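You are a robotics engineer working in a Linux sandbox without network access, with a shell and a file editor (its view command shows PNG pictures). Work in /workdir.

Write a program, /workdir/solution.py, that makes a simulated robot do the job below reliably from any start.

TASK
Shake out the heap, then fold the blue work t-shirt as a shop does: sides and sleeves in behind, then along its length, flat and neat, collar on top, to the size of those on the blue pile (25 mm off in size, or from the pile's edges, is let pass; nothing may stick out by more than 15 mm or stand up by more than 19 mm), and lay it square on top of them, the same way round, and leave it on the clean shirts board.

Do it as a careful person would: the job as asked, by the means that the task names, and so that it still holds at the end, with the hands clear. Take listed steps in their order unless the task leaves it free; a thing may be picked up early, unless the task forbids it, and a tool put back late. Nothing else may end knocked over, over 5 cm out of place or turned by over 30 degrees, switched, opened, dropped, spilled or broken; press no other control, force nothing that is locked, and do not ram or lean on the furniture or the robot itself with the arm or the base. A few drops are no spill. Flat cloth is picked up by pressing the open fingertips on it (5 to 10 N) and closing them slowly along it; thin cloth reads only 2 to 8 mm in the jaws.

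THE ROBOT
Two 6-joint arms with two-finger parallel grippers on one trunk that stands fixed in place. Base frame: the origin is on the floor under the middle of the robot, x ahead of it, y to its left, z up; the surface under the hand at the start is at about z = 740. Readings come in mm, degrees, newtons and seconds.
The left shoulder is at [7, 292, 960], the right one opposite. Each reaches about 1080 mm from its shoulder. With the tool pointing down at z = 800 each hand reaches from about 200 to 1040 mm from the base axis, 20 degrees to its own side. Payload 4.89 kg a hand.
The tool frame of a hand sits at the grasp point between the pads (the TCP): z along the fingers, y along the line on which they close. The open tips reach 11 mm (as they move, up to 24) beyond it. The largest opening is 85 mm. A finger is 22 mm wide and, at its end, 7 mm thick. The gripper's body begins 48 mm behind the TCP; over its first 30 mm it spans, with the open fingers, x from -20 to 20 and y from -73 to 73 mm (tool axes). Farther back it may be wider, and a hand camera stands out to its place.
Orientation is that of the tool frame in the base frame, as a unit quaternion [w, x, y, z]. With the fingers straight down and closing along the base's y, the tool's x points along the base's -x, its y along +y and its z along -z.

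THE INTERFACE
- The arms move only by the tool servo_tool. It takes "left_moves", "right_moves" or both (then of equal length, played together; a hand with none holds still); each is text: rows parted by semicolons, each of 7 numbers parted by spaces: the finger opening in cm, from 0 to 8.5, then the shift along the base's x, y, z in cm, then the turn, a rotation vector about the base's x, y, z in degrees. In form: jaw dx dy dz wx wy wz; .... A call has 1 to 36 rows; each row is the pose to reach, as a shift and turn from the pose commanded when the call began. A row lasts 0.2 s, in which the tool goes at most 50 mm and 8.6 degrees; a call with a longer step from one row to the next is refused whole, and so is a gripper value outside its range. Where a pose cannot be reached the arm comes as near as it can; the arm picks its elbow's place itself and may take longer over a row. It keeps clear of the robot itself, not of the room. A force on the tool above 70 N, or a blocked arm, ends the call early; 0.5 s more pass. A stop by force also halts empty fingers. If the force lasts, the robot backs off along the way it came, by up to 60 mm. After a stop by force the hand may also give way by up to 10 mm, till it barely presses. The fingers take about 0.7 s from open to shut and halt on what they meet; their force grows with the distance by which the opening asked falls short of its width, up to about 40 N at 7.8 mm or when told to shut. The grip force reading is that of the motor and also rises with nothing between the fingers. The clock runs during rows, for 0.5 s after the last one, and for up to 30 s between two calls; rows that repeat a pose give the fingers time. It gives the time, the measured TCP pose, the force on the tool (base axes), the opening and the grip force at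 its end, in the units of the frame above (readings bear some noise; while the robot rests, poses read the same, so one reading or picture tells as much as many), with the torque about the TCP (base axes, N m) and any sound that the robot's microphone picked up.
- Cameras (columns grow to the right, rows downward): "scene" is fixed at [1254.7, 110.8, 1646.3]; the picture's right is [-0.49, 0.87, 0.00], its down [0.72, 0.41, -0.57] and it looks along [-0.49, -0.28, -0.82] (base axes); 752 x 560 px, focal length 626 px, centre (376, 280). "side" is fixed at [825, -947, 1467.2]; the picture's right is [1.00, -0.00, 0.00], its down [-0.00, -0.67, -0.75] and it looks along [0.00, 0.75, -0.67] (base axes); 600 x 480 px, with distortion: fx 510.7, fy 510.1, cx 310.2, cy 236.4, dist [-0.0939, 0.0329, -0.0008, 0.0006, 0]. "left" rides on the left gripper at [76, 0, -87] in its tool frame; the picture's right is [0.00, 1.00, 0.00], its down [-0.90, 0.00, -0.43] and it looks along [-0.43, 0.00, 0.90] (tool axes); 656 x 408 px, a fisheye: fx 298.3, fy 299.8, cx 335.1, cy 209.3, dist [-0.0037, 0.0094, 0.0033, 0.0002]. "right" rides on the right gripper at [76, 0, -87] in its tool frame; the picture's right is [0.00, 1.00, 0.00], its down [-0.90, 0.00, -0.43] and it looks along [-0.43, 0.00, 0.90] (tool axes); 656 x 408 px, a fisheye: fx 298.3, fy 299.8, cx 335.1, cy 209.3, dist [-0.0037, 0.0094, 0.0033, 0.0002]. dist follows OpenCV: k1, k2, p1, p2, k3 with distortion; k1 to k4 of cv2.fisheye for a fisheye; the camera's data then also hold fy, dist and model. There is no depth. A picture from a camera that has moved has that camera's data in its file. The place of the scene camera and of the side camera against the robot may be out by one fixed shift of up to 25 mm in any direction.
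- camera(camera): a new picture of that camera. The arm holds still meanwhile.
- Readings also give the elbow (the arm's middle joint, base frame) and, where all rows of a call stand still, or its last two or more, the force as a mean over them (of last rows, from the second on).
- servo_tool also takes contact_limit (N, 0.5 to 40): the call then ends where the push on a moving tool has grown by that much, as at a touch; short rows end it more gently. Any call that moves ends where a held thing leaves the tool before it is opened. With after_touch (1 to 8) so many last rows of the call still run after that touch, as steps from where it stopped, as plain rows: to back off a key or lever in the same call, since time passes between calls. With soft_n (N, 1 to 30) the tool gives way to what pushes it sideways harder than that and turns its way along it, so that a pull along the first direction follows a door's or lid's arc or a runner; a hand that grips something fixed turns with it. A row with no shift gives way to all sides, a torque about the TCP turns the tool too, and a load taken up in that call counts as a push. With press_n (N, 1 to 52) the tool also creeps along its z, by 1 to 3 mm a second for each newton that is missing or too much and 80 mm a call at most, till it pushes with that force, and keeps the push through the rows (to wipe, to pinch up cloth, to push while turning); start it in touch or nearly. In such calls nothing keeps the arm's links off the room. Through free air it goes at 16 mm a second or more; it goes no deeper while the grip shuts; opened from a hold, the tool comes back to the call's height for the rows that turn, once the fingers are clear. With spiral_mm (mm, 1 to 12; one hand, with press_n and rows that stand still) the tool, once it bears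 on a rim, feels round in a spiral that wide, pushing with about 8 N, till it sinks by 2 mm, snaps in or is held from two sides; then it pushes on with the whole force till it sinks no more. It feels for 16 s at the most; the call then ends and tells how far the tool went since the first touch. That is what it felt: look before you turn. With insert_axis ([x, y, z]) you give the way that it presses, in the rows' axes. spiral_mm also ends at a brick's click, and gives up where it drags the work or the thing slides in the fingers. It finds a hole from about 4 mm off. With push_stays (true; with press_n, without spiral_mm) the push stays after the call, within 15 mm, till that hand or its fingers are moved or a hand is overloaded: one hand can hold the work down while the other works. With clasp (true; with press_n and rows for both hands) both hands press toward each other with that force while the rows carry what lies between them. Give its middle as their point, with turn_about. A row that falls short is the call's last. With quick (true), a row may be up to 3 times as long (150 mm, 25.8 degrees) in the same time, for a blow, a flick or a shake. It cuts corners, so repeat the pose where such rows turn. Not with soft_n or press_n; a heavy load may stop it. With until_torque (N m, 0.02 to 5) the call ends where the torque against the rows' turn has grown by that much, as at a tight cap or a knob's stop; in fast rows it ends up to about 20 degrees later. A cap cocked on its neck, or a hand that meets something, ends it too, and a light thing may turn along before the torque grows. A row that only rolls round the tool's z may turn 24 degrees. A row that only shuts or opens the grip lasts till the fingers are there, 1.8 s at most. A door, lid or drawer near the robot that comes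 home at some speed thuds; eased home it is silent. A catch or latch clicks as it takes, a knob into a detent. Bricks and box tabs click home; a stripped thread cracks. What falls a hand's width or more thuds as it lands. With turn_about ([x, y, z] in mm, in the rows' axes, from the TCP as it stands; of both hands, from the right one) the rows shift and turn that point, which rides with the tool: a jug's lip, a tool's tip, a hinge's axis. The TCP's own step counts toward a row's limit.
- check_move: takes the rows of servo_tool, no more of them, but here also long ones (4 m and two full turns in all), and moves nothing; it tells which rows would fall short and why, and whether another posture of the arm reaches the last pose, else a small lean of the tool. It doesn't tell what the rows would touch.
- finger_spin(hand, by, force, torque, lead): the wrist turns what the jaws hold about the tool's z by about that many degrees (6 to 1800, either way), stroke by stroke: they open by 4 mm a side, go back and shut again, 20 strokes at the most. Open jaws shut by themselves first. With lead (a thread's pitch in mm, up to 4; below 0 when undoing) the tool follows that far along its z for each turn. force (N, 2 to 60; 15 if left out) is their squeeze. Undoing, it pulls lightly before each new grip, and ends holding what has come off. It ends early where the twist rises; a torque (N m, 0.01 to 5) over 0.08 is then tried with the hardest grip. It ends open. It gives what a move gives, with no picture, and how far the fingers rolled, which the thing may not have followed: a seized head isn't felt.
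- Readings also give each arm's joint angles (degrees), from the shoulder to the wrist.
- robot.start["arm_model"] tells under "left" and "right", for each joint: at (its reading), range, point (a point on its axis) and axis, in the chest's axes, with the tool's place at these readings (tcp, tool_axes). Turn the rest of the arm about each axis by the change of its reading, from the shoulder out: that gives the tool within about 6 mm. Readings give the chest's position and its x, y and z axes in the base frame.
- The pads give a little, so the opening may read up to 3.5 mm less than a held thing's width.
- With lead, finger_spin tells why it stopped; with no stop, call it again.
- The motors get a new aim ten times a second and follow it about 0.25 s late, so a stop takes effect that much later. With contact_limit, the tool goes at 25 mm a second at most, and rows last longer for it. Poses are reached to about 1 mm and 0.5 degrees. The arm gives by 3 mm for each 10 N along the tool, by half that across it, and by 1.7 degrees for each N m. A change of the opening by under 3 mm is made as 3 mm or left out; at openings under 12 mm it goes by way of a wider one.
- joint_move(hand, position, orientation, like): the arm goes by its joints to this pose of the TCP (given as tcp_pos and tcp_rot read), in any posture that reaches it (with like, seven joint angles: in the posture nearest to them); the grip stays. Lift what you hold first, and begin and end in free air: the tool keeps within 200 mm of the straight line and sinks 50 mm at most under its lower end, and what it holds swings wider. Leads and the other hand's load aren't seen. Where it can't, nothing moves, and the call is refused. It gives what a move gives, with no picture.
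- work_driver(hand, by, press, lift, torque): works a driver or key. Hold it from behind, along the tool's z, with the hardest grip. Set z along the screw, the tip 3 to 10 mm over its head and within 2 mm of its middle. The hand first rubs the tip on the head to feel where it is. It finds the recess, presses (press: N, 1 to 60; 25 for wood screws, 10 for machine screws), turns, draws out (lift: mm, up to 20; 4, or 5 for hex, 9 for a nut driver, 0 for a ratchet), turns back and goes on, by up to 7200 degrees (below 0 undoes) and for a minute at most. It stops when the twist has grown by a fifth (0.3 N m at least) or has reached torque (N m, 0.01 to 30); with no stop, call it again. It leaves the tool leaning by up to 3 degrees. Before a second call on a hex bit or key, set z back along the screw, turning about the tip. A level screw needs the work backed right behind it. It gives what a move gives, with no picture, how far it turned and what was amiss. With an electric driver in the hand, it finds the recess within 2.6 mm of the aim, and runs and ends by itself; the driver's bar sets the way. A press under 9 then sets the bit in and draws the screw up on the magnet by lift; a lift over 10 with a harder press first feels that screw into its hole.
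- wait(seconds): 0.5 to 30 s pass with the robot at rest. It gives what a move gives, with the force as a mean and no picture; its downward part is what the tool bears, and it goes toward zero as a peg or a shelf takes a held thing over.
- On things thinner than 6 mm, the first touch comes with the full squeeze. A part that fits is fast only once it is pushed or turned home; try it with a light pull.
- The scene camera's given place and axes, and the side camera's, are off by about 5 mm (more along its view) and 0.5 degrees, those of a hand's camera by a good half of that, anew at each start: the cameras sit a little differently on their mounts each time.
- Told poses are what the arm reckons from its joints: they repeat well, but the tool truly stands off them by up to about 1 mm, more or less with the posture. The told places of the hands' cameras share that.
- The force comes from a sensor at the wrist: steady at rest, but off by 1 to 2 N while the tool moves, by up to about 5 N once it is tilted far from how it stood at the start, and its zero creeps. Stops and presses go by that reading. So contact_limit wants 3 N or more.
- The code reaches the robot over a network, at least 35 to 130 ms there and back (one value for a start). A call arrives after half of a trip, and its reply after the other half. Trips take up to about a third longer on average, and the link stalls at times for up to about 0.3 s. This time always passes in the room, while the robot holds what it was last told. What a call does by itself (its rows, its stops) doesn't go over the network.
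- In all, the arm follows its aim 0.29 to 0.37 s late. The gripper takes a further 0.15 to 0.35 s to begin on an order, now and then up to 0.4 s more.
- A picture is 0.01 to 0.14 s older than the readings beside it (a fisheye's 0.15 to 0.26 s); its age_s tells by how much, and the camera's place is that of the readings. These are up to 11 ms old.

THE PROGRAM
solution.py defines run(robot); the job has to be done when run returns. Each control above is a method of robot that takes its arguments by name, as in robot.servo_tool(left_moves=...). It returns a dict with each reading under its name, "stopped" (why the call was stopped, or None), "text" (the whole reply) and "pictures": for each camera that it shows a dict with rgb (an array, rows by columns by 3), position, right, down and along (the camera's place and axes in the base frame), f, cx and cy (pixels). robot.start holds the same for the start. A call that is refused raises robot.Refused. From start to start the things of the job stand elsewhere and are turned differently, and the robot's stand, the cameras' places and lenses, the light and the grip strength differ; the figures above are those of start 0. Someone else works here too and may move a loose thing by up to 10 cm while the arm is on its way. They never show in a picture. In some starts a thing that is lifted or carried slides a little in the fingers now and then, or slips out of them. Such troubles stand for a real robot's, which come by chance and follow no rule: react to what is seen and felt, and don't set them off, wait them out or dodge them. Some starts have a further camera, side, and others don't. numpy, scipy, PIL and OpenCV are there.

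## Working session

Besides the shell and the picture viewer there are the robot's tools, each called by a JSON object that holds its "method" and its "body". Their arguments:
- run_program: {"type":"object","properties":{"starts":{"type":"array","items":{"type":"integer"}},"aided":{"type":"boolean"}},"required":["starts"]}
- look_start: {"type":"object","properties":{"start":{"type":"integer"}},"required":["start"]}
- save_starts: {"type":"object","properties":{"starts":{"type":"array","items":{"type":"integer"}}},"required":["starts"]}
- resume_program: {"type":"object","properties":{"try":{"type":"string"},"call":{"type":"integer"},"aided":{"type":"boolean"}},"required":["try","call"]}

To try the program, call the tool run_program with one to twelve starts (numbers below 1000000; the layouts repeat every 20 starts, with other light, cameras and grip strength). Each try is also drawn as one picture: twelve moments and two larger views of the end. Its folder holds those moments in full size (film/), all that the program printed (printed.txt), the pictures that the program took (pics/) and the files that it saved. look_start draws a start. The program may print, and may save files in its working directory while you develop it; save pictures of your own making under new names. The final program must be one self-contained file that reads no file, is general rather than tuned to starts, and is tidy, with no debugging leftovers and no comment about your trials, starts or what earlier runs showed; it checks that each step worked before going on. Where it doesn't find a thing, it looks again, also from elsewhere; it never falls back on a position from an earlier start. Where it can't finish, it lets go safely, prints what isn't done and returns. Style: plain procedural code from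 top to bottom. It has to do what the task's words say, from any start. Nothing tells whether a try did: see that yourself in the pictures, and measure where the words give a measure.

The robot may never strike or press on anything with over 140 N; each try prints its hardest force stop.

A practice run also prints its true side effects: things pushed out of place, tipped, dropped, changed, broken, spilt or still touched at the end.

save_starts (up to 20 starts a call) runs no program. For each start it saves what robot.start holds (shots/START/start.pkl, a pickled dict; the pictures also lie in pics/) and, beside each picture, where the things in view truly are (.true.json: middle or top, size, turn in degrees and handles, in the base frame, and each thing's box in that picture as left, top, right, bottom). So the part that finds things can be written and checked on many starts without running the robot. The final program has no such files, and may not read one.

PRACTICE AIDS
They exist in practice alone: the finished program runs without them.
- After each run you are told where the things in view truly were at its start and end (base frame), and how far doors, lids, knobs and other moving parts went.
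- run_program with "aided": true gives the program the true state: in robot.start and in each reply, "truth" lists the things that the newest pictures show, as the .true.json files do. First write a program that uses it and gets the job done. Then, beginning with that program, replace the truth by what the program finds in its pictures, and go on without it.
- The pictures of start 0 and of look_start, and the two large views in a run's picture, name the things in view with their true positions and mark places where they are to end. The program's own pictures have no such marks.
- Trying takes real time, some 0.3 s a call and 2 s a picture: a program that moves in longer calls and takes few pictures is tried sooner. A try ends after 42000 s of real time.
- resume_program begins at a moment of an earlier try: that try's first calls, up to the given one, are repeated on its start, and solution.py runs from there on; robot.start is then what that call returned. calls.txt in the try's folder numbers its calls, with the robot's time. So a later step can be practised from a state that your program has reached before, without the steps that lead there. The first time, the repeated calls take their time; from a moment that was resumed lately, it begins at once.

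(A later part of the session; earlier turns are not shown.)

{"method": "run_program", "body": {"starts": [220,222,223,224,230,231,232,221,225,226,228,229], "aided": true}}

```text
start 220: the program ran to its end; ended at 399 s after 216 calls; force stops 0; side effects: none; picture: runs/013_start220/film.png
truly, at the start (base frame, mm): clean shirts board top [945.0, -379.0, 781.0], turned -76.0 degrees; blue work t-shirt middle [823.0, 37.0, 784.0], its own corners (two of the hem, then the upper outer ends) [[917.0, 45.0, 743.0], [813.0, 19.0, 742.0], [904.0, 162.0, 752.0], [892.0, -22.0, 741.0]], the middle of its top edge [714.0, 69.0, 744.0], 12% lying open
truly, at the end (base frame, mm): clean shirts board top [942.0, -377.0, 781.0], turned -75.0 degrees; blue work t-shirt middle [925.0, -397.0, 800.0], its own corners (two of the hem, then the upper outer ends) [[1016.0, -332.0, 795.0], [1037.0, -437.0, 797.0], [978.0, -351.0, 804.0], [1024.0, -435.0, 813.0]], the middle of its top edge [1120.0, -354.0, 787.0], 31% lying open; folded work t-shirt middle [927.0, -378.0, 778.0], turned -74.0 degrees; folded work t-shirt middle [949.0, -378.0, 758.0], turned -76.0 degrees; clean shirts board middle [942.0, -377.0, 744.0], turned -75.0 degrees

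start 222: the program ran to its end; ended at 236 s after 110 calls; force stops 0; side effects: shirts board was pushed out of place; work tee is still touched; picture: runs/013_start222/film.png
truly, at the start (base frame, mm): clean shirts board top [898.0, -384.0, 781.0], turned -74.0 degrees; blue work t-shirt middle [823.0, 37.0, 784.0], its own corners (two of the hem, then the upper outer ends) [[917.0, 45.0, 743.0], [813.0, 19.0, 742.0], [904.0, 162.0, 752.0], [892.0, -22.0, 741.0]], the middle of its top edge [714.0, 69.0, 744.0], 12% lying open; folded work t-shirt middle [889.0, -382.0, 778.0], turned -73.0 degrees
truly, at the end (base frame, mm): clean shirts board top [714.0, -171.0, 781.0], turned -7.0 degrees; blue work t-shirt middle [777.0, 404.0, 747.0], its own corners (two of the hem, then the upper outer ends) [[702.0, 53.0, 742.0], [780.0, 55.0, 742.0], [750.0, 566.0, 741.0], [869.0, 567.0, 747.0]], the middle of its top edge [805.0, 697.0, 742.0], 50% lying open
nd, way, outward, max(most, 0)) * outward)
                                        ~~~~~~~~~~~^^^^^^^^^^^^^^^^^^^^^^^^^^^^^^^^^^
  File "solution.py", line 115, in needed_lean
    raise Setback(f"a place is out of the {hand} hand's reach")
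<run_path>.Setback: a place is out of the left hand's reach

start 223: the program ran to its end; ended at 310 s after 164 calls; force stops 0; side effects: none; picture: runs/013_start223/film.png
truly, at the start (base frame, mm): clean shirts board top [909.0, -339.0, 781.0], turned -74.0 degrees; blue work t-shirt middle [823.0, 37.0, 784.0], its own corners (two of the hem, then the upper outer ends) [[917.0, 45.0, 743.0], [813.0, 19.0, 742.0], [904.0, 162.0, 752.0], [892.0, -22.0, 741.0]], the middle of its top edge [714.0, 69.0, 744.0], 12% lying open; folded work t-shirt middle [900.0, -337.0, 778.0], turned -73.0 degrees; folded work t-shirt middle [915.0, -340.0, 758.0], turned -75.0 degrees; clean shirts board middle [909.0, -339.0, 744.0], turned -74.0 degrees
truly, at the end (base frame, mm): clean shirts board top [908.0, -339.0, 781.0], turned -73.0 degrees; blue work t-shirt middle [878.0, -373.0, 802.0], its own corners (two of the hem, then the upper outer ends) [[991.0, -313.0, 792.0], [981.0, -350.0, 794.0], [932.0, -310.0, 796.0], [954.0, -413.0, 809.0]], the middle of its top edge [1073.0, -308.0, 799.0], 29% lying open; folded work t-shirt middle [899.0, -338.0, 778.0], turned -72.0 degrees; folded work t-shirt middle [914.0, -341.0, 758.0], turned -75.0 degrees; clean shirts board middle [908.0, -339.0, 744.0], turned -73.0 degrees

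start 224: the program ran to its end; ended at 265 s after 145 calls; force stops 0; side effects: none; picture: runs/013_start224/film.png
truly, at the start (base frame, mm): clean shirts board top [940.0, -388.0, 781.0], turned -79.0 degrees; blue work t-shirt middle [823.0, 37.0, 784.0], its own corners (two of the hem, then the upper outer ends) [[917.0, 45.0, 743.0], [813.0, 19.0, 742.0], [904.0, 162.0, 752.0], [892.0, -22.0, 741.0]], the middle of its top edge [714.0, 69.0, 744.0], 12% lying open
truly, at the end (base frame, mm): clean shirts board top [937.0, -382.0, 781.0], turned -76.0 degrees; blue work t-shirt middle [912.0, -399.0, 800.0], its own corners (two of the hem, then the upper outer ends) [[1026.0, -368.0, 795.0], [1016.0, -395.0, 802.0], [968.0, -328.0, 801.0], [1010.0, -462.0, 808.0]], the middle of its top edge [1105.0, -360.0, 790.0], 29% lying open; folded work t-shirt middle [920.0, -381.0, 778.0], turned -77.0 degrees; folded work t-shirt middle [943.0, -381.0, 758.0], turned -78.0 degrees; clean shirts board middle [937.0, -382.0, 744.0], turned -76.0 degrees

start 230: the program ran to its end; ended at 237 s after 116 calls; force stops 0; side effects: shirts board was pushed out of place; work tee is still touched; picture: runs/013_start230/film.png
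truly, at the start (base frame, mm): clean shirts board top [920.0, -336.0, 781.0], turned -85.0 degrees; blue work t-shirt middle [823.0, 37.0, 784.0], its own corners (two of the hem, then the upper outer ends) [[917.0, 45.0, 743.0], [813.0, 19.0, 742.0], [904.0, 162.0, 752.0], [892.0, -22.0, 741.0]], the middle of its top edge [714.0, 69.0, 744.0], 12% lying open
truly, at the end (base frame, mm): clean shirts board top [714.0, -165.0, 781.0], turned -9.0 degrees; blue work t-shirt middle [745.0, 18.0, 795.0], its own corners (two of the hem, then the upper outer ends) [[708.0, 44.0, 742.0], [780.0, 50.0, 741.0], [727.0, 87.0, 746.0], [825.0, 82.0, 762.0]], the middle of its top edge [765.0, 210.0, 742.0], 27% lying open; folded work t-shirt middle [709.0, -173.0, 778.0], turned -8.0 degrees; folded work t-shirt middle [721.0, -158.0, 758.0], turned -11.0 degrees; clean shirts board middle [714.0, -165.0, 744.0], turned -9.0 degrees
nd, way, outward, max(most, 0)) * outward)
                                        ~~~~~~~~~~~^^^^^^^^^^^^^^^^^^^^^^^^^^^^^^^^^^
  File "solution.py", line 115, in needed_lean
    raise Setback(f"a place is out of the {hand} hand's reach")
<run_path>.Setback: a place is out of the left hand's reach

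start 231: the program ran to its end; ended at 276 s after 142 calls; force stops 0; side effects: none; picture: runs/013_start231/film.png
truly, at the start (base frame, mm): clean shirts board top [864.0, -339.0, 781.0], turned -89.0 degrees; blue work t-shirt middle [823.0, 37.0, 784.0], its own corners (two of the hem, then the upper outer ends) [[917.0, 45.0, 743.0], [813.0, 19.0, 742.0], [904.0, 162.0, 752.0], [892.0, -22.0, 741.0]], the middle of its top edge [714.0, 69.0, 744.0], 12% lying open; folded work t-shirt middle [856.0, -335.0, 778.0], turned -88.0 degrees; folded work t-shirt middle [873.0, -340.0, 758.0], turned -90.0 degrees; clean shirts board middle [864.0, -339.0, 744.0], turned -89.0 degrees
truly, at the end (base frame, mm): clean shirts board top [859.0, -340.0, 781.0], turned -87.0 degrees; blue work t-shirt middle [839.0, -358.0, 802.0], its own corners (two of the hem, then the upper outer ends) [[967.0, -322.0, 792.0], [956.0, -361.0, 796.0], [897.0, -309.0, 798.0], [905.0, -409.0, 810.0]], the middle of its top edge [1048.0, -346.0, 787.0], 30% lying open; folded work t-shirt middle [844.0, -332.0, 778.0], turned -92.0 degrees; folded work t-shirt middle [873.0, -339.0, 758.0], turned -89.0 degrees; clean shirts board middle [859.0, -340.0, 744.0], turned -87.0 degrees

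start 232: the program ran to its end; ended at 403 s after 211 calls; force stops 0; side effects: work tee is still touched; picture: runs/013_start232/film.png
truly, at the start (base frame, mm): clean shirts board top [923.0, -447.0, 781.0], turned -81.0 degrees; blue work t-shirt middle [823.0, 37.0, 784.0], its own corners (two of the hem, then the upper outer ends) [[917.0, 45.0, 743.0], [813.0, 19.0, 742.0], [904.0, 162.0, 752.0], [892.0, -22.0, 741.0]], the middle of its top edge [714.0, 69.0, 744.0], 12% lying open; folded work t-shirt middle [914.0, -444.0, 778.0], turned -79.0 degrees; folded work t-shirt middle [930.0, -441.0, 758.0], turned -82.0 degrees; clean shirts board middle [923.0, -447.0, 744.0], turned -81.0 degrees
truly, at the end (base frame, mm): clean shirts board top [923.0, -447.0, 781.0], turned -81.0 degrees; blue work t-shirt middle [659.0, 85.0, 1262.0], its own corners (two of the hem, then the upper outer ends) [[651.0, 151.0, 1287.0], [658.0, 108.0, 1683.0], [633.0, 10.0, 1167.0], [750.0, 83.0, 956.0]], the middle of its top edge [570.0, 17.0, 1030.0], 9% lying open

start 221: the program ran to its end; ended at 370 s after 180 calls; force stops 0; side effects: none; picture: runs/013_start221/film.png
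truly, at the start (base frame, mm): clean shirts board top [890.0, -368.0, 781.0], turned -105.0 degrees; blue work t-shirt middle [807.0, 83.0, 784.0], its own corners (two of the hem, then the upper outer ends) [[713.0, 75.0, 743.0], [817.0, 101.0, 742.0], [726.0, -42.0, 752.0], [738.0, 142.0, 741.0]], the middle of its top edge [916.0, 51.0, 744.0], 12% lying open; folded work t-shirt middle [883.0, -362.0, 778.0], turned -103.0 degrees; folded work t-shirt middle [895.0, -368.0, 758.0], turned -106.0 degrees; clean shirts board middle [890.0, -368.0, 744.0], turned -105.0 degrees
truly, at the end (base frame, mm): clean shirts board top [889.0, -363.0, 781.0], turned -102.0 degrees; blue work t-shirt middle [863.0, -378.0, 803.0], its own corners (two of the hem, then the upper outer ends) [[1001.0, -358.0, 790.0], [975.0, -373.0, 793.0], [945.0, -341.0, 802.0], [906.0, -449.0, 819.0]], the middle of its top edge [1065.0, -420.0, 795.0], 29% lying open; folded work t-shirt middle [881.0, -357.0, 778.0], turned -101.0 degrees; folded work t-shirt middle [895.0, -367.0, 758.0], turned -103.0 degrees; clean shirts board middle [889.0, -363.0, 744.0], turned -102.0 degrees

start 225: the simulator could not run this start; take another

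start 226: the program ran to its end; ended at 138 s after 66 calls; force stops 0; side effects: none; picture: runs/013_start226/film.png
truly, at the start (base frame, mm): clean shirts board top [923.0, -352.0, 781.0], turned -81.0 degrees; blue work t-shirt middle [807.0, 83.0, 784.0], its own corners (two of the hem, then the upper outer ends) [[713.0, 75.0, 743.0], [817.0, 101.0, 742.0], [726.0, -42.0, 752.0], [738.0, 142.0, 741.0]], the middle of its top edge [916.0, 51.0, 744.0], 12% lying open; folded work t-shirt middle [914.0, -349.0, 778.0], turned -80.0 degrees
truly, at the end (base frame, mm): clean shirts board top [923.0, -352.0, 781.0], turned -81.0 degrees; blue work t-shirt middle [841.0, 151.0, 785.0], its own corners (two of the hem, then the upper outer ends) [[842.0, 240.0, 742.0], [715.0, 183.0, 741.0], [820.0, 118.0, 741.0], [916.0, 222.0, 741.0]], the middle of its top edge [855.0, 127.0, 748.0], 13% lying open
ll last):
  File "solution.py", line 992, in run
    try: work(robot)
         ~~~~^^^^^^^
  File "solution.py", line 929, in run
    study(strip.centre - 190 * strip.axis, "left")  # DBG
          ^^^^^
UnboundLocalError: cannot access local variable 'strip' where it is not associated with a value

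start 228: the simulator could not run this start; take another

start 229: the program ran to its end; ended at 186 s after 100 calls; force stops 0; side effects: none; picture: runs/013_start229/film.png
truly, at the start (base frame, mm): clean shirts board top [919.0, -438.0, 781.0], turned -102.0 degrees; blue work t-shirt middle [807.0, 83.0, 784.0], its own corners (two of the hem, then the upper outer ends) [[713.0, 75.0, 743.0], [817.0, 101.0, 742.0], [726.0, -42.0, 752.0], [738.0, 142.0, 741.0]], the middle of its top edge [916.0, 51.0, 744.0], 12% lying open
truly, at the end (base frame, mm): clean shirts board top [919.0, -438.0, 781.0], turned -102.0 degrees; blue work t-shirt middle [908.0, 283.0, 750.0], its own corners (two of the hem, then the upper outer ends) [[950.0, 331.0, 764.0], [1044.0, -105.0, 742.0], [898.0, 413.0, 746.0], [575.0, 384.0, 727.0]], the middle of its top edge [861.0, 530.0, 742.0], 44% lying open
ll last):
  File "solution.py", line 992, in run
    try: work(robot)
         ~~~~^^^^^^^
  File "solution.py", line 929, in run
    study(strip.centre - 190 * strip.axis, "left")  # DBG
          ^^^^^
UnboundLocalError: cannot access local variable 'strip' where it is not associated with a value
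```

```bash
cd /workdir; for s in 220 222 223 224 230 231 232 221 225 226 228 229; do echo "== $s"; grep -v '^ *[0-9]' runs/013_start$s/log.txt | grep -v '  T \[' | grep -v 'pile 4\|pile 3' | cut -c1-260; done
```

```text
== 220
      pile 22.575059364881156 [ 941.  -381.5] 16.7 374 290
      pile 22.575059364881156 [ 940.3 -380.2] 16.5 376 290
      pile 26.269314325500577 [ 940.3 -382.1] 17.1 374 287
      edge 587.5 top 38.269314325500574 clear -167.4125316178128
      end [ 599. -160. 1031.] share 1.1
      length 424
      end [558.  46. 946.] share 0.92
      length 707
      collar [698. 451. -35.] error 6.18
      end [731. 150. 978.] share 1.17
      length 681
      collar [684. 514. -57.] error 4.14
      end [ 743.   99. 1054.] share 1.03
      length 605
      collar [740. 482. -45.] error 2.44
      collar [869. 557. -92.] error 2.68
      hem corner [ 642. -125.] [ 642. -124.] hem 3 side 96 from collar 719 flaw 5
      collar [865. 565. -88.] error 2.04
      hem corner [ 642. -115.] [ 640. -112.] hem 0 side 93 from collar 714 flaw 7
      g span 616
      collar [802. 719. -93.] error 2.6
      strip near [134, 137, 138, 133, 133, 132, 132, 130, 130, 129, 127, 125, 125, 123, 124, 124, 124, 124, 123, 123, 124, 124, 124, 123, 124, 124, 124, 122, 120, 121, 119, 117, 117, 117, 118, 119, 121, 120, 118, 116] far [-136, -141, -145, -147, -149, -151, -
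      pile 26.269314325500577 [ 939.3 -382.4] 16.5 373 287
      shift [ 939. -382.   17.] [ 796. -236.   60.] 0 61 {'left': 19.765625, 'right': 0.0}
      pile 26.269314325500577 [ 798.4 -239.8] 60.5 373 290
      shift [ 798. -240.   61.] [ 689. -188.   82.] 1 45 {'left': 9.8828125, 'right': 0.0}
      pile 26.269314325500577 [ 688.5 -194.6] 82.6 373 291
      pile 26.269314325500577 [ 688.5 -174.9] 82.0 371 290
      shift [ 689. -175.   82.] [ 796. -236.   60.] 1 44 {'left': 9.8828125, 'right': 0.0}
      shift [ 796. -236.   60.] [ 939. -382.   17.] 0 61 {'left': 19.765625, 'right': 0.0}
      pile 26.269314325500577 [ 948.8 -388.2] 14.9 415 312
      end 17:30:31 cpu 9.4
== 222
      pile 24.801724301454687 [ 895.1 -382.8] 17.2 370 288
      pile 24.801724301454687 [ 894.8 -380.3] 17.2 376 289
      pile 25.85893248095534 [ 895.1 -380.2] 17.1 375 288
      edge 595.0 top 37.85893248095534 clear -165.4598033463284
      end [ 590. -145. 1040.] share 1.07
      length 415
      end [604.  87. 941.] share 0.97
      length 707
      collar [688. 461. -40.] error 0.82
      collar [909. 552. -94.] error 1.88
      hem corner [ 675. -102.] [ 675. -108.] hem 0 side 93 from collar 700 flaw 14
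      collar [881. 567. -87.] error 1.59
      hem corner [ 645. -122.] [ 641. -121.] hem 2 side 88 from collar 729 flaw 1
      g span 619
      collar [803. 721. -92.] error 2.05
      strip near [129, 128, 128, 127, 125, 123, 124, 122, 121, 119, 117, 118, 116, 117, 118, 116, 117, 118, 116, 117, 118, 118, 117, 118, 118, 117, 118, 119, 119, 118, 119, 119, 120, 118, 119, 120, 121, 122, 122, 123] far [-148, -147, -149, -148, -149, -149, -
      pile 25.85893248095534 [ 893. -381.] 17.2 375 288
      shift [ 893. -381.   17.] [ 803. -236.   60.] 0 61 {'left': 10.0625, 'right': 0.0}
      pile 25.85893248095534 [ 807.1 -237.4] 59.0 374 290
      shift [ 807. -237.   59.] [ 710. -200.   84.] 1 63 {'left': 8.265625, 'right': 0.0}
      pile 25.85893248095534 [ 713.4 -201.2] 84.0 372 292
      pile 25.85893248095534 [ 715.2 -178.2] 84.0 371 291
      Traceback (most recent call last):
  File "solution.py", line 992, in run
    try: work(robot)
         ~~~~^^^^^^^
  File "solution.py", line 934, in run
    fold_onto_pile(strip)
    ~~~~~~~~~~~~~~^^^^^^^
  File "solution.py", line 891, in fold_onto_pile
    move(35, **paths)
    ~~~~^^^^^^^^^^^^^
  File "solution.py", line 192, in move
    poses, legs = sample(paths, step)
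                  ~~~~~~^^^^^^^^^^^^^
  File "solution.py", line 173, in sample
    aim = {hand: tool_pose(hand, start[hand] + share * (goal[hand] - start[hand]))
                 ~~~~~~~~~^^^^^^^^^^^^^^^^^^^^^^^^^^^^^^^^^^^^^^^^^^^^^^^^^^^^^^^^
  File "solution.py", line 125, in tool_pose
    return leaning_pose(way, way[4:6] + needed_lean(hand, way, outward, max(most, 0)) * outward)
                                        ~~~~~~~~~~~^^^^^^^^^^^^^^^^^^^^^^^^^^^^^^^^^^
  File "solution.py", line 115, in needed_lean
    raise Setback(f"a place is out of the {hand} hand's reach")
<run_path>.Setback: a place is out of the left hand's reach

      end 16:43:56 cpu 6.2
== 223
      edge 590.0 top 50.67450450655844 clear -122.8485619673832
      end [ 588. -151. 1037.] share 1.08
      length 418
      end [595.  40. 942.] share 0.89
      length 708
      collar [676. 456. -40.] error 0.97
      collar [908. 541. -96.] error 1.67
      hem corner [ 672. -108.] [ 669. -110.] hem 0 side 93 from collar 693 flaw 17
      collar [874. 567. -87.] error 1.79
      hem corner [ 630. -112.] [ 628. -114.] hem 2 side 88 from collar 724 flaw 2
      g span 611
      collar [790. 729. -90.] error 3.22
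      strip near [120, 121, 121, 119, 117, 118, 116, 114, 112, 109, 110, 108, 106, 104, 104, 105, 105, 103, 103, 102, 101, 103, 103, 103, 101, 99, 100, 100, 98, 99, 99, 97, 98, 98, 98, 97, 97, 97, 96, 96] far [-160, -162, -162, -164, -164, -166, -168, -169, -1
      shift [ 902. -339.   17.] [ 798. -236.   60.] 0 61 {'left': 5.2109375, 'right': 0.0}
      shift [ 803. -238.   60.] [ 692. -194.   82.] 1 46 {'left': 12.0390625, 'right': 0.0}
      shift [ 695. -175.   82.] [ 798. -236.   60.] 1 47 {'left': 9.34375, 'right': 0.0}
      shift [ 798. -236.   60.] [ 902. -339.   17.] 0 61 {'left': 5.2109375, 'right': 0.0}
      end 17:03:51 cpu 7.4
== 224
      edge 590.0 top 50.03867817283049 clear -178.23011880994503
      end [ 579. -140. 1036.] share 1.05
      length 417
      end [598.  10. 947.] share 0.84
      length 706
      collar [668. 455. -39.] error 0.96
      collar [882. 562. -90.] error 2.31
      hem corner [ 698. -118.] [ 693. -117.] hem 3 side 96 from collar 704 flaw 12
      collar [864. 563. -88.] error 1.72
      hem corner [ 655. -130.] [ 654. -130.] hem 4 side 94 from collar 724 flaw 2
      g span 622
      collar [802. 712. -93.] error 3.0
      strip near [132, 131, 129, 130, 128, 127, 125, 123, 122, 120, 121, 119, 117, 118, 116, 119, 118, 119, 120, 118, 118, 117, 118, 116, 114, 115, 115, 114, 115, 116, 116, 115, 116, 116, 115, 116, 114, 112, 110, 111] far [-142, -144, -143, -145, -144, -145, -
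      shift [ 934. -385.   14.] [ 798. -236.   60.] 0 61 {'left': 20.125, 'right': 0.0}
      shift [ 802. -234.   59.] [ 705. -199.   83.] 1 63 {'left': 5.2109375, 'right': 0.0}
      shift [ 709. -177.   83.] [ 798. -236.   60.] 1 65 {'left': 0.71875, 'right': 0.0}
      shift [ 798. -236.   60.] [ 934. -385.   14.] 0 61 {'left': 20.125, 'right': 0.0}
      end 16:50:11 cpu 6.8
== 230
      edge 597.5 top 44.708478916778205 clear -144.53609185562829
      end [ 595. -151. 1037.] share 1.08
      length 418
      end [595.  51. 951.] share 0.91
      length 700
      collar [682. 453. -38.] error 0.75
      collar [920. 536. -97.] error 1.59
      hem corner [ 695. -118.] [ 691. -119.] hem 3 side 94 from collar 694 flaw 17
      collar [884. 566. -86.] error 1.59
      hem corner [ 648. -120.] [ 648. -114.] hem -1 side 90 from collar 720 flaw 4
      g span 612
      collar [805. 720. -92.] error 2.09
      strip near [128, 129, 127, 125, 123, 121, 122, 120, 118, 116, 117, 115, 115, 114, 114, 114, 113, 113, 114, 112, 114, 113, 114, 114, 112, 113, 114, 114, 112, 113, 113, 114, 112, 113, 114, 114, 112, 113, 111, 111] far [-162, -162, -161, -160, -160, -162, -
      shift [ 916. -328.    6.] [ 806. -236.   60.] 0 61 {'left': 11.3203125, 'right': 0.0}
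      shift [ 815. -233.   59.] [ 709. -199.   83.] 1 57 {'left': 14.5546875, 'right': 0.0}
      Traceback (most recent call last):
  File "solution.py", line 992, in run
    try: work(robot)
         ~~~~^^^^^^^
  File "solution.py", line 934, in run
    fold_onto_pile(strip)
    ~~~~~~~~~~~~~~^^^^^^^
  File "solution.py", line 889, in fold_onto_pile
    move(35, **{hand: path[a:b] for hand, path in paths.items()}); peek("scene", "side")  # DBG
    ~~~~^^^^^^^^^^^^^^^^^^^^^^^^^^^^^^^^^^^^^^^^^^^^^^^^^^^^^^^^^
  File "solution.py", line 192, in move
    poses, legs = sample(paths, step)
                  ~~~~~~^^^^^^^^^^^^^
  File "solution.py", line 173, in sample
    aim = {hand: tool_pose(hand, start[hand] + share * (goal[hand] - start[hand]))
                 ~~~~~~~~~^^^^^^^^^^^^^^^^^^^^^^^^^^^^^^^^^^^^^^^^^^^^^^^^^^^^^^^^
  File "solution.py", line 125, in tool_pose
    return leaning_pose(way, way[4:6] + needed_lean(hand, way, outward, max(most, 0)) * outward)
                                        ~~~~~~~~~~~^^^^^^^^^^^^^^^^^^^^^^^^^^^^^^^^^^
  File "solution.py", line 115, in needed_lean
    raise Setback(f"a place is out of the {hand} hand's reach")
<run_path>.Setback: a place is out of the left hand's reach

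      end 16:46:13 cpu 6.2
== 231
      edge 585.0 top 47.22438968483598 clear -163.80095882195462
      end [ 576. -123. 1046.] share 1.03
      length 407
      end [569.  63. 942.] share 0.93
      length 709
      collar [668. 475. -41.] error 0.94
      collar [872. 565. -91.] error 3.04
      hem corner [ 680. -108.] [ 678. -107.] hem 4 side 97 from collar 699 flaw 14
      collar [850. 558. -87.] error 1.17
      hem corner [ 645. -135.] [ 644. -128.] hem 4 side 94 from collar 716 flaw 6
      g span 613
      collar [794. 724. -93.] error 3.09
      strip near [128, 129, 129, 127, 124, 124, 122, 121, 120, 118, 118, 115, 115, 113, 113, 113, 115, 116, 116, 114, 114, 119, 117, 115, 115, 114, 113, 110, 110, 110, 108, 108, 106, 106, 104, 104, 103, 102, 102, 100] far [-156, -158, -158, -158, -160, -160, -
      shift [ 851. -339.    3.] [ 793. -236.   60.] 0 61 {'left': 1.9765625, 'right': 0.0}
      shift [ 796. -234.   60.] [ 671. -195.   81.] 1 25 {'left': 18.5078125, 'right': 0.0}
      shift [ 675. -179.   81.] [ 793. -236.   60.] 1 29 {'left': 16.3515625, 'right': 0.0}
      shift [ 677. -185.   80.] [ 793. -236.   60.] 1 26 {'left': 17.7890625, 'right': 0.0}
      shift [ 793. -236.   60.] [ 851. -339.    3.] 0 61 {'left': 1.9765625, 'right': 0.0}
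      end 16:53:33 cpu 6.9
== 232
      edge 587.5 top 49.61215679048428 clear -248.54158440236642
      end [ 596. -158. 1048.] share 1.1
      length 408
      end [583.  53. 945.] share 0.91
      length 705
      collar [666. 454. -37.] error 1.16
      collar [901. 527. -92.] error 3.69
      SETBACK the shirt did not lie down flat
      end [ 592. -162.  935.] share 1.1
      length 532
      end [678. 125. 992.] share 1.07
      length 659
      collar [1029. -146.   52.] error 5.91
      end [ 638.   68. 1168.] share 0.93
      length 481
      end [ 631. -127.  991.] share 1.05
      length 658
      collar [1047.   30. -158.] error 5.38
      end [692. 111. 963.] share 1.04
      length 688
      collar [ 971. -125.   69.] error 5.84
      end [724.  87. 957.] share 0.98
      end [720.  89. 955.] share 0.99
      end [702.  65. 956.] share 0.91
      end [697.  59. 953.] share 0.89
      end [696.  57. 952.] share 0.89
      end [700.  60. 955.] share 0.9
      time limit
      end 17:36:44 cpu 9.3
== 221
      pile 28.359546432040535 [ 886.9 -362.9] -12.3 369 288
      pile 28.359546432040535 [ 888. -362.] -12.8 374 286
      pile 24.56935632102753 [ 887.5 -361.2] -12.8 375 289
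      edge 590.0 top 36.56935632102753 clear -157.54601082223405
      end [ 586. -110. 1054.] share 1.01
      length 398
      end [606. 129. 922.] share 1.05
      length 727
      collar [ 912. -116.   64.] error 4.25
      end [673.  54. 967.] share 0.89
      length 684
      collar [701.  -8.  45.] error 0.8
      end [755.  69. 993.] share 0.93
      length 667
      collar [714. 488. -46.] error 1.64
      collar [862. 558. -91.] error 2.15
      hem corner [ 630. -128.] [ 627. -122.] hem 0 side 94 from collar 720 flaw 4
      g span 623
      collar [798. 734. -91.] error 1.81
      strip near [128, 131, 129, 127, 125, 124, 122, 120, 118, 116, 114, 112, 110, 108, 106, 107, 107, 108, 109, 109, 107, 105, 103, 104, 104, 103, 103, 104, 104, 102, 103, 103, 102, 103, 105, 104, 104, 104, 105, 106] far [-162, -163, -163, -160, -162, -159, -
      pile 24.56935632102753 [ 886.3 -362.8] -12.1 375 289
      shift [ 886. -363.  -12.] [ 811. -255.   49.] 0 99 {'left': 16.171875, 'right': 0.0}
      pile 24.56935632102753 [ 819.  -258.6] 48.4 374 289
      shift [ 819. -259.   48.] [ 798. -236.   60.] 0 61 {'left': 0.0, 'right': 0.0}
      pile 24.56935632102753 [ 802.9 -237.2] 59.0 375 291
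      shift [ 803. -237.   59.] [ 702. -191.   83.] 1 57 {'left': 9.34375, 'right': 0.0}
      pile 24.56935632102753 [ 706.4 -193.7] 83.5 374 293
      pile 24.56935632102753 [ 708.9 -171.5] 83.9 373 292
      shift [ 709. -172.   84.] [ 798. -236.   60.] 1 68 {'left': 0.0, 'right': 0.0}
      shift [ 798. -236.   60.] [ 873. -344.   -1.] 0 61 {'left': 9.703125, 'right': 0.0}
      shift [ 873. -344.   -1.] [ 886. -363.  -12.] 0 150 {'left': 2.875, 'right': 0.0}
      pile 24.56935632102753 [ 894.6 -374.9] -9.5 417 317
      end 17:21:48 cpu 8.5
== 225
      pile 22.633358300332397 [ 894.1 -352. ] 16.5 370 289
      pile 22.633358300332397 [ 893.6 -350.9] 16.5 374 286
      pile 24.592839460298578 [ 893.2 -351.4] 16.5 371 286
      edge 590.0 top 36.59283946029858 clear -138.14373316795502
      end [ 591.  -93. 1062.] share 0.98
== 226
      pile 19.263625988755862 [ 914.7 -350.8] 10.9 372 290
      pile 19.263625988755862 [ 914.4 -350.6] 11.3 377 290
      pile 20.556857649475653 [ 915.  -350.8] 11.3 376 289
      edge 590.0 top 32.55685764947565 clear -151.42619743947583
      SETBACK a camera's view is blocked
      SETBACK a camera's view is blocked
      SETBACK a camera's view is blocked
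      SETBACK a camera's view is blocked
      Traceback (most recent call last):
  File "solution.py", line 992, in run
    try: work(robot)
         ~~~~^^^^^^^
  File "solution.py", line 929, in run
    study(strip.centre - 190 * strip.axis, "left")  # DBG
          ^^^^^
UnboundLocalError: cannot access local variable 'strip' where it is not associated with a value

      end 16:26:57 cpu 4.7
== 228
      pile 29.256936061901214 [ 856.3 -424.3] 12.1 372 290
      pile 29.256936061901214 [ 855.4 -422.9] 11.3 376 289
      edge 590.0 top 44.22043273252633 clear -223.97420158986645
      end [ 602.  -62. 1065.] share 0.92
== 229
      pile 23.617133750991265 [ 916.2 -436.3] -9.6 376 291
      pile 23.617133750991265 [ 915.5 -435.5] -10.3 380 291
      pile 26.182179210717745 [ 915.1 -436.5] -10.0 379 290
      edge 590.0 top 38.18217921071775 clear -241.0996231271031
      end [ 609. -172. 1069.] share 1.13
      length 388
      end [564.  58. 945.] share 0.93
      length 706
      collar [792. 519. -52.] error 1.46
      collar [862. 544. -85.] error 1.9
      SETBACK the hem has no clear corner
      SETBACK a place is out of the right hand's reach
      SETBACK a place is out of the right hand's reach
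      SETBACK a place is out of the right hand's reach
      Traceback (most recent call last):
  File "solution.py", line 992, in run
    try: work(robot)
         ~~~~^^^^^^^
  File "solution.py", line 929, in run
    study(strip.centre - 190 * strip.axis, "left")  # DBG
          ^^^^^
UnboundLocalError: cannot access local variable 'strip' where it is not associated with a value

      end 16:17:14 cpu 4.9
```

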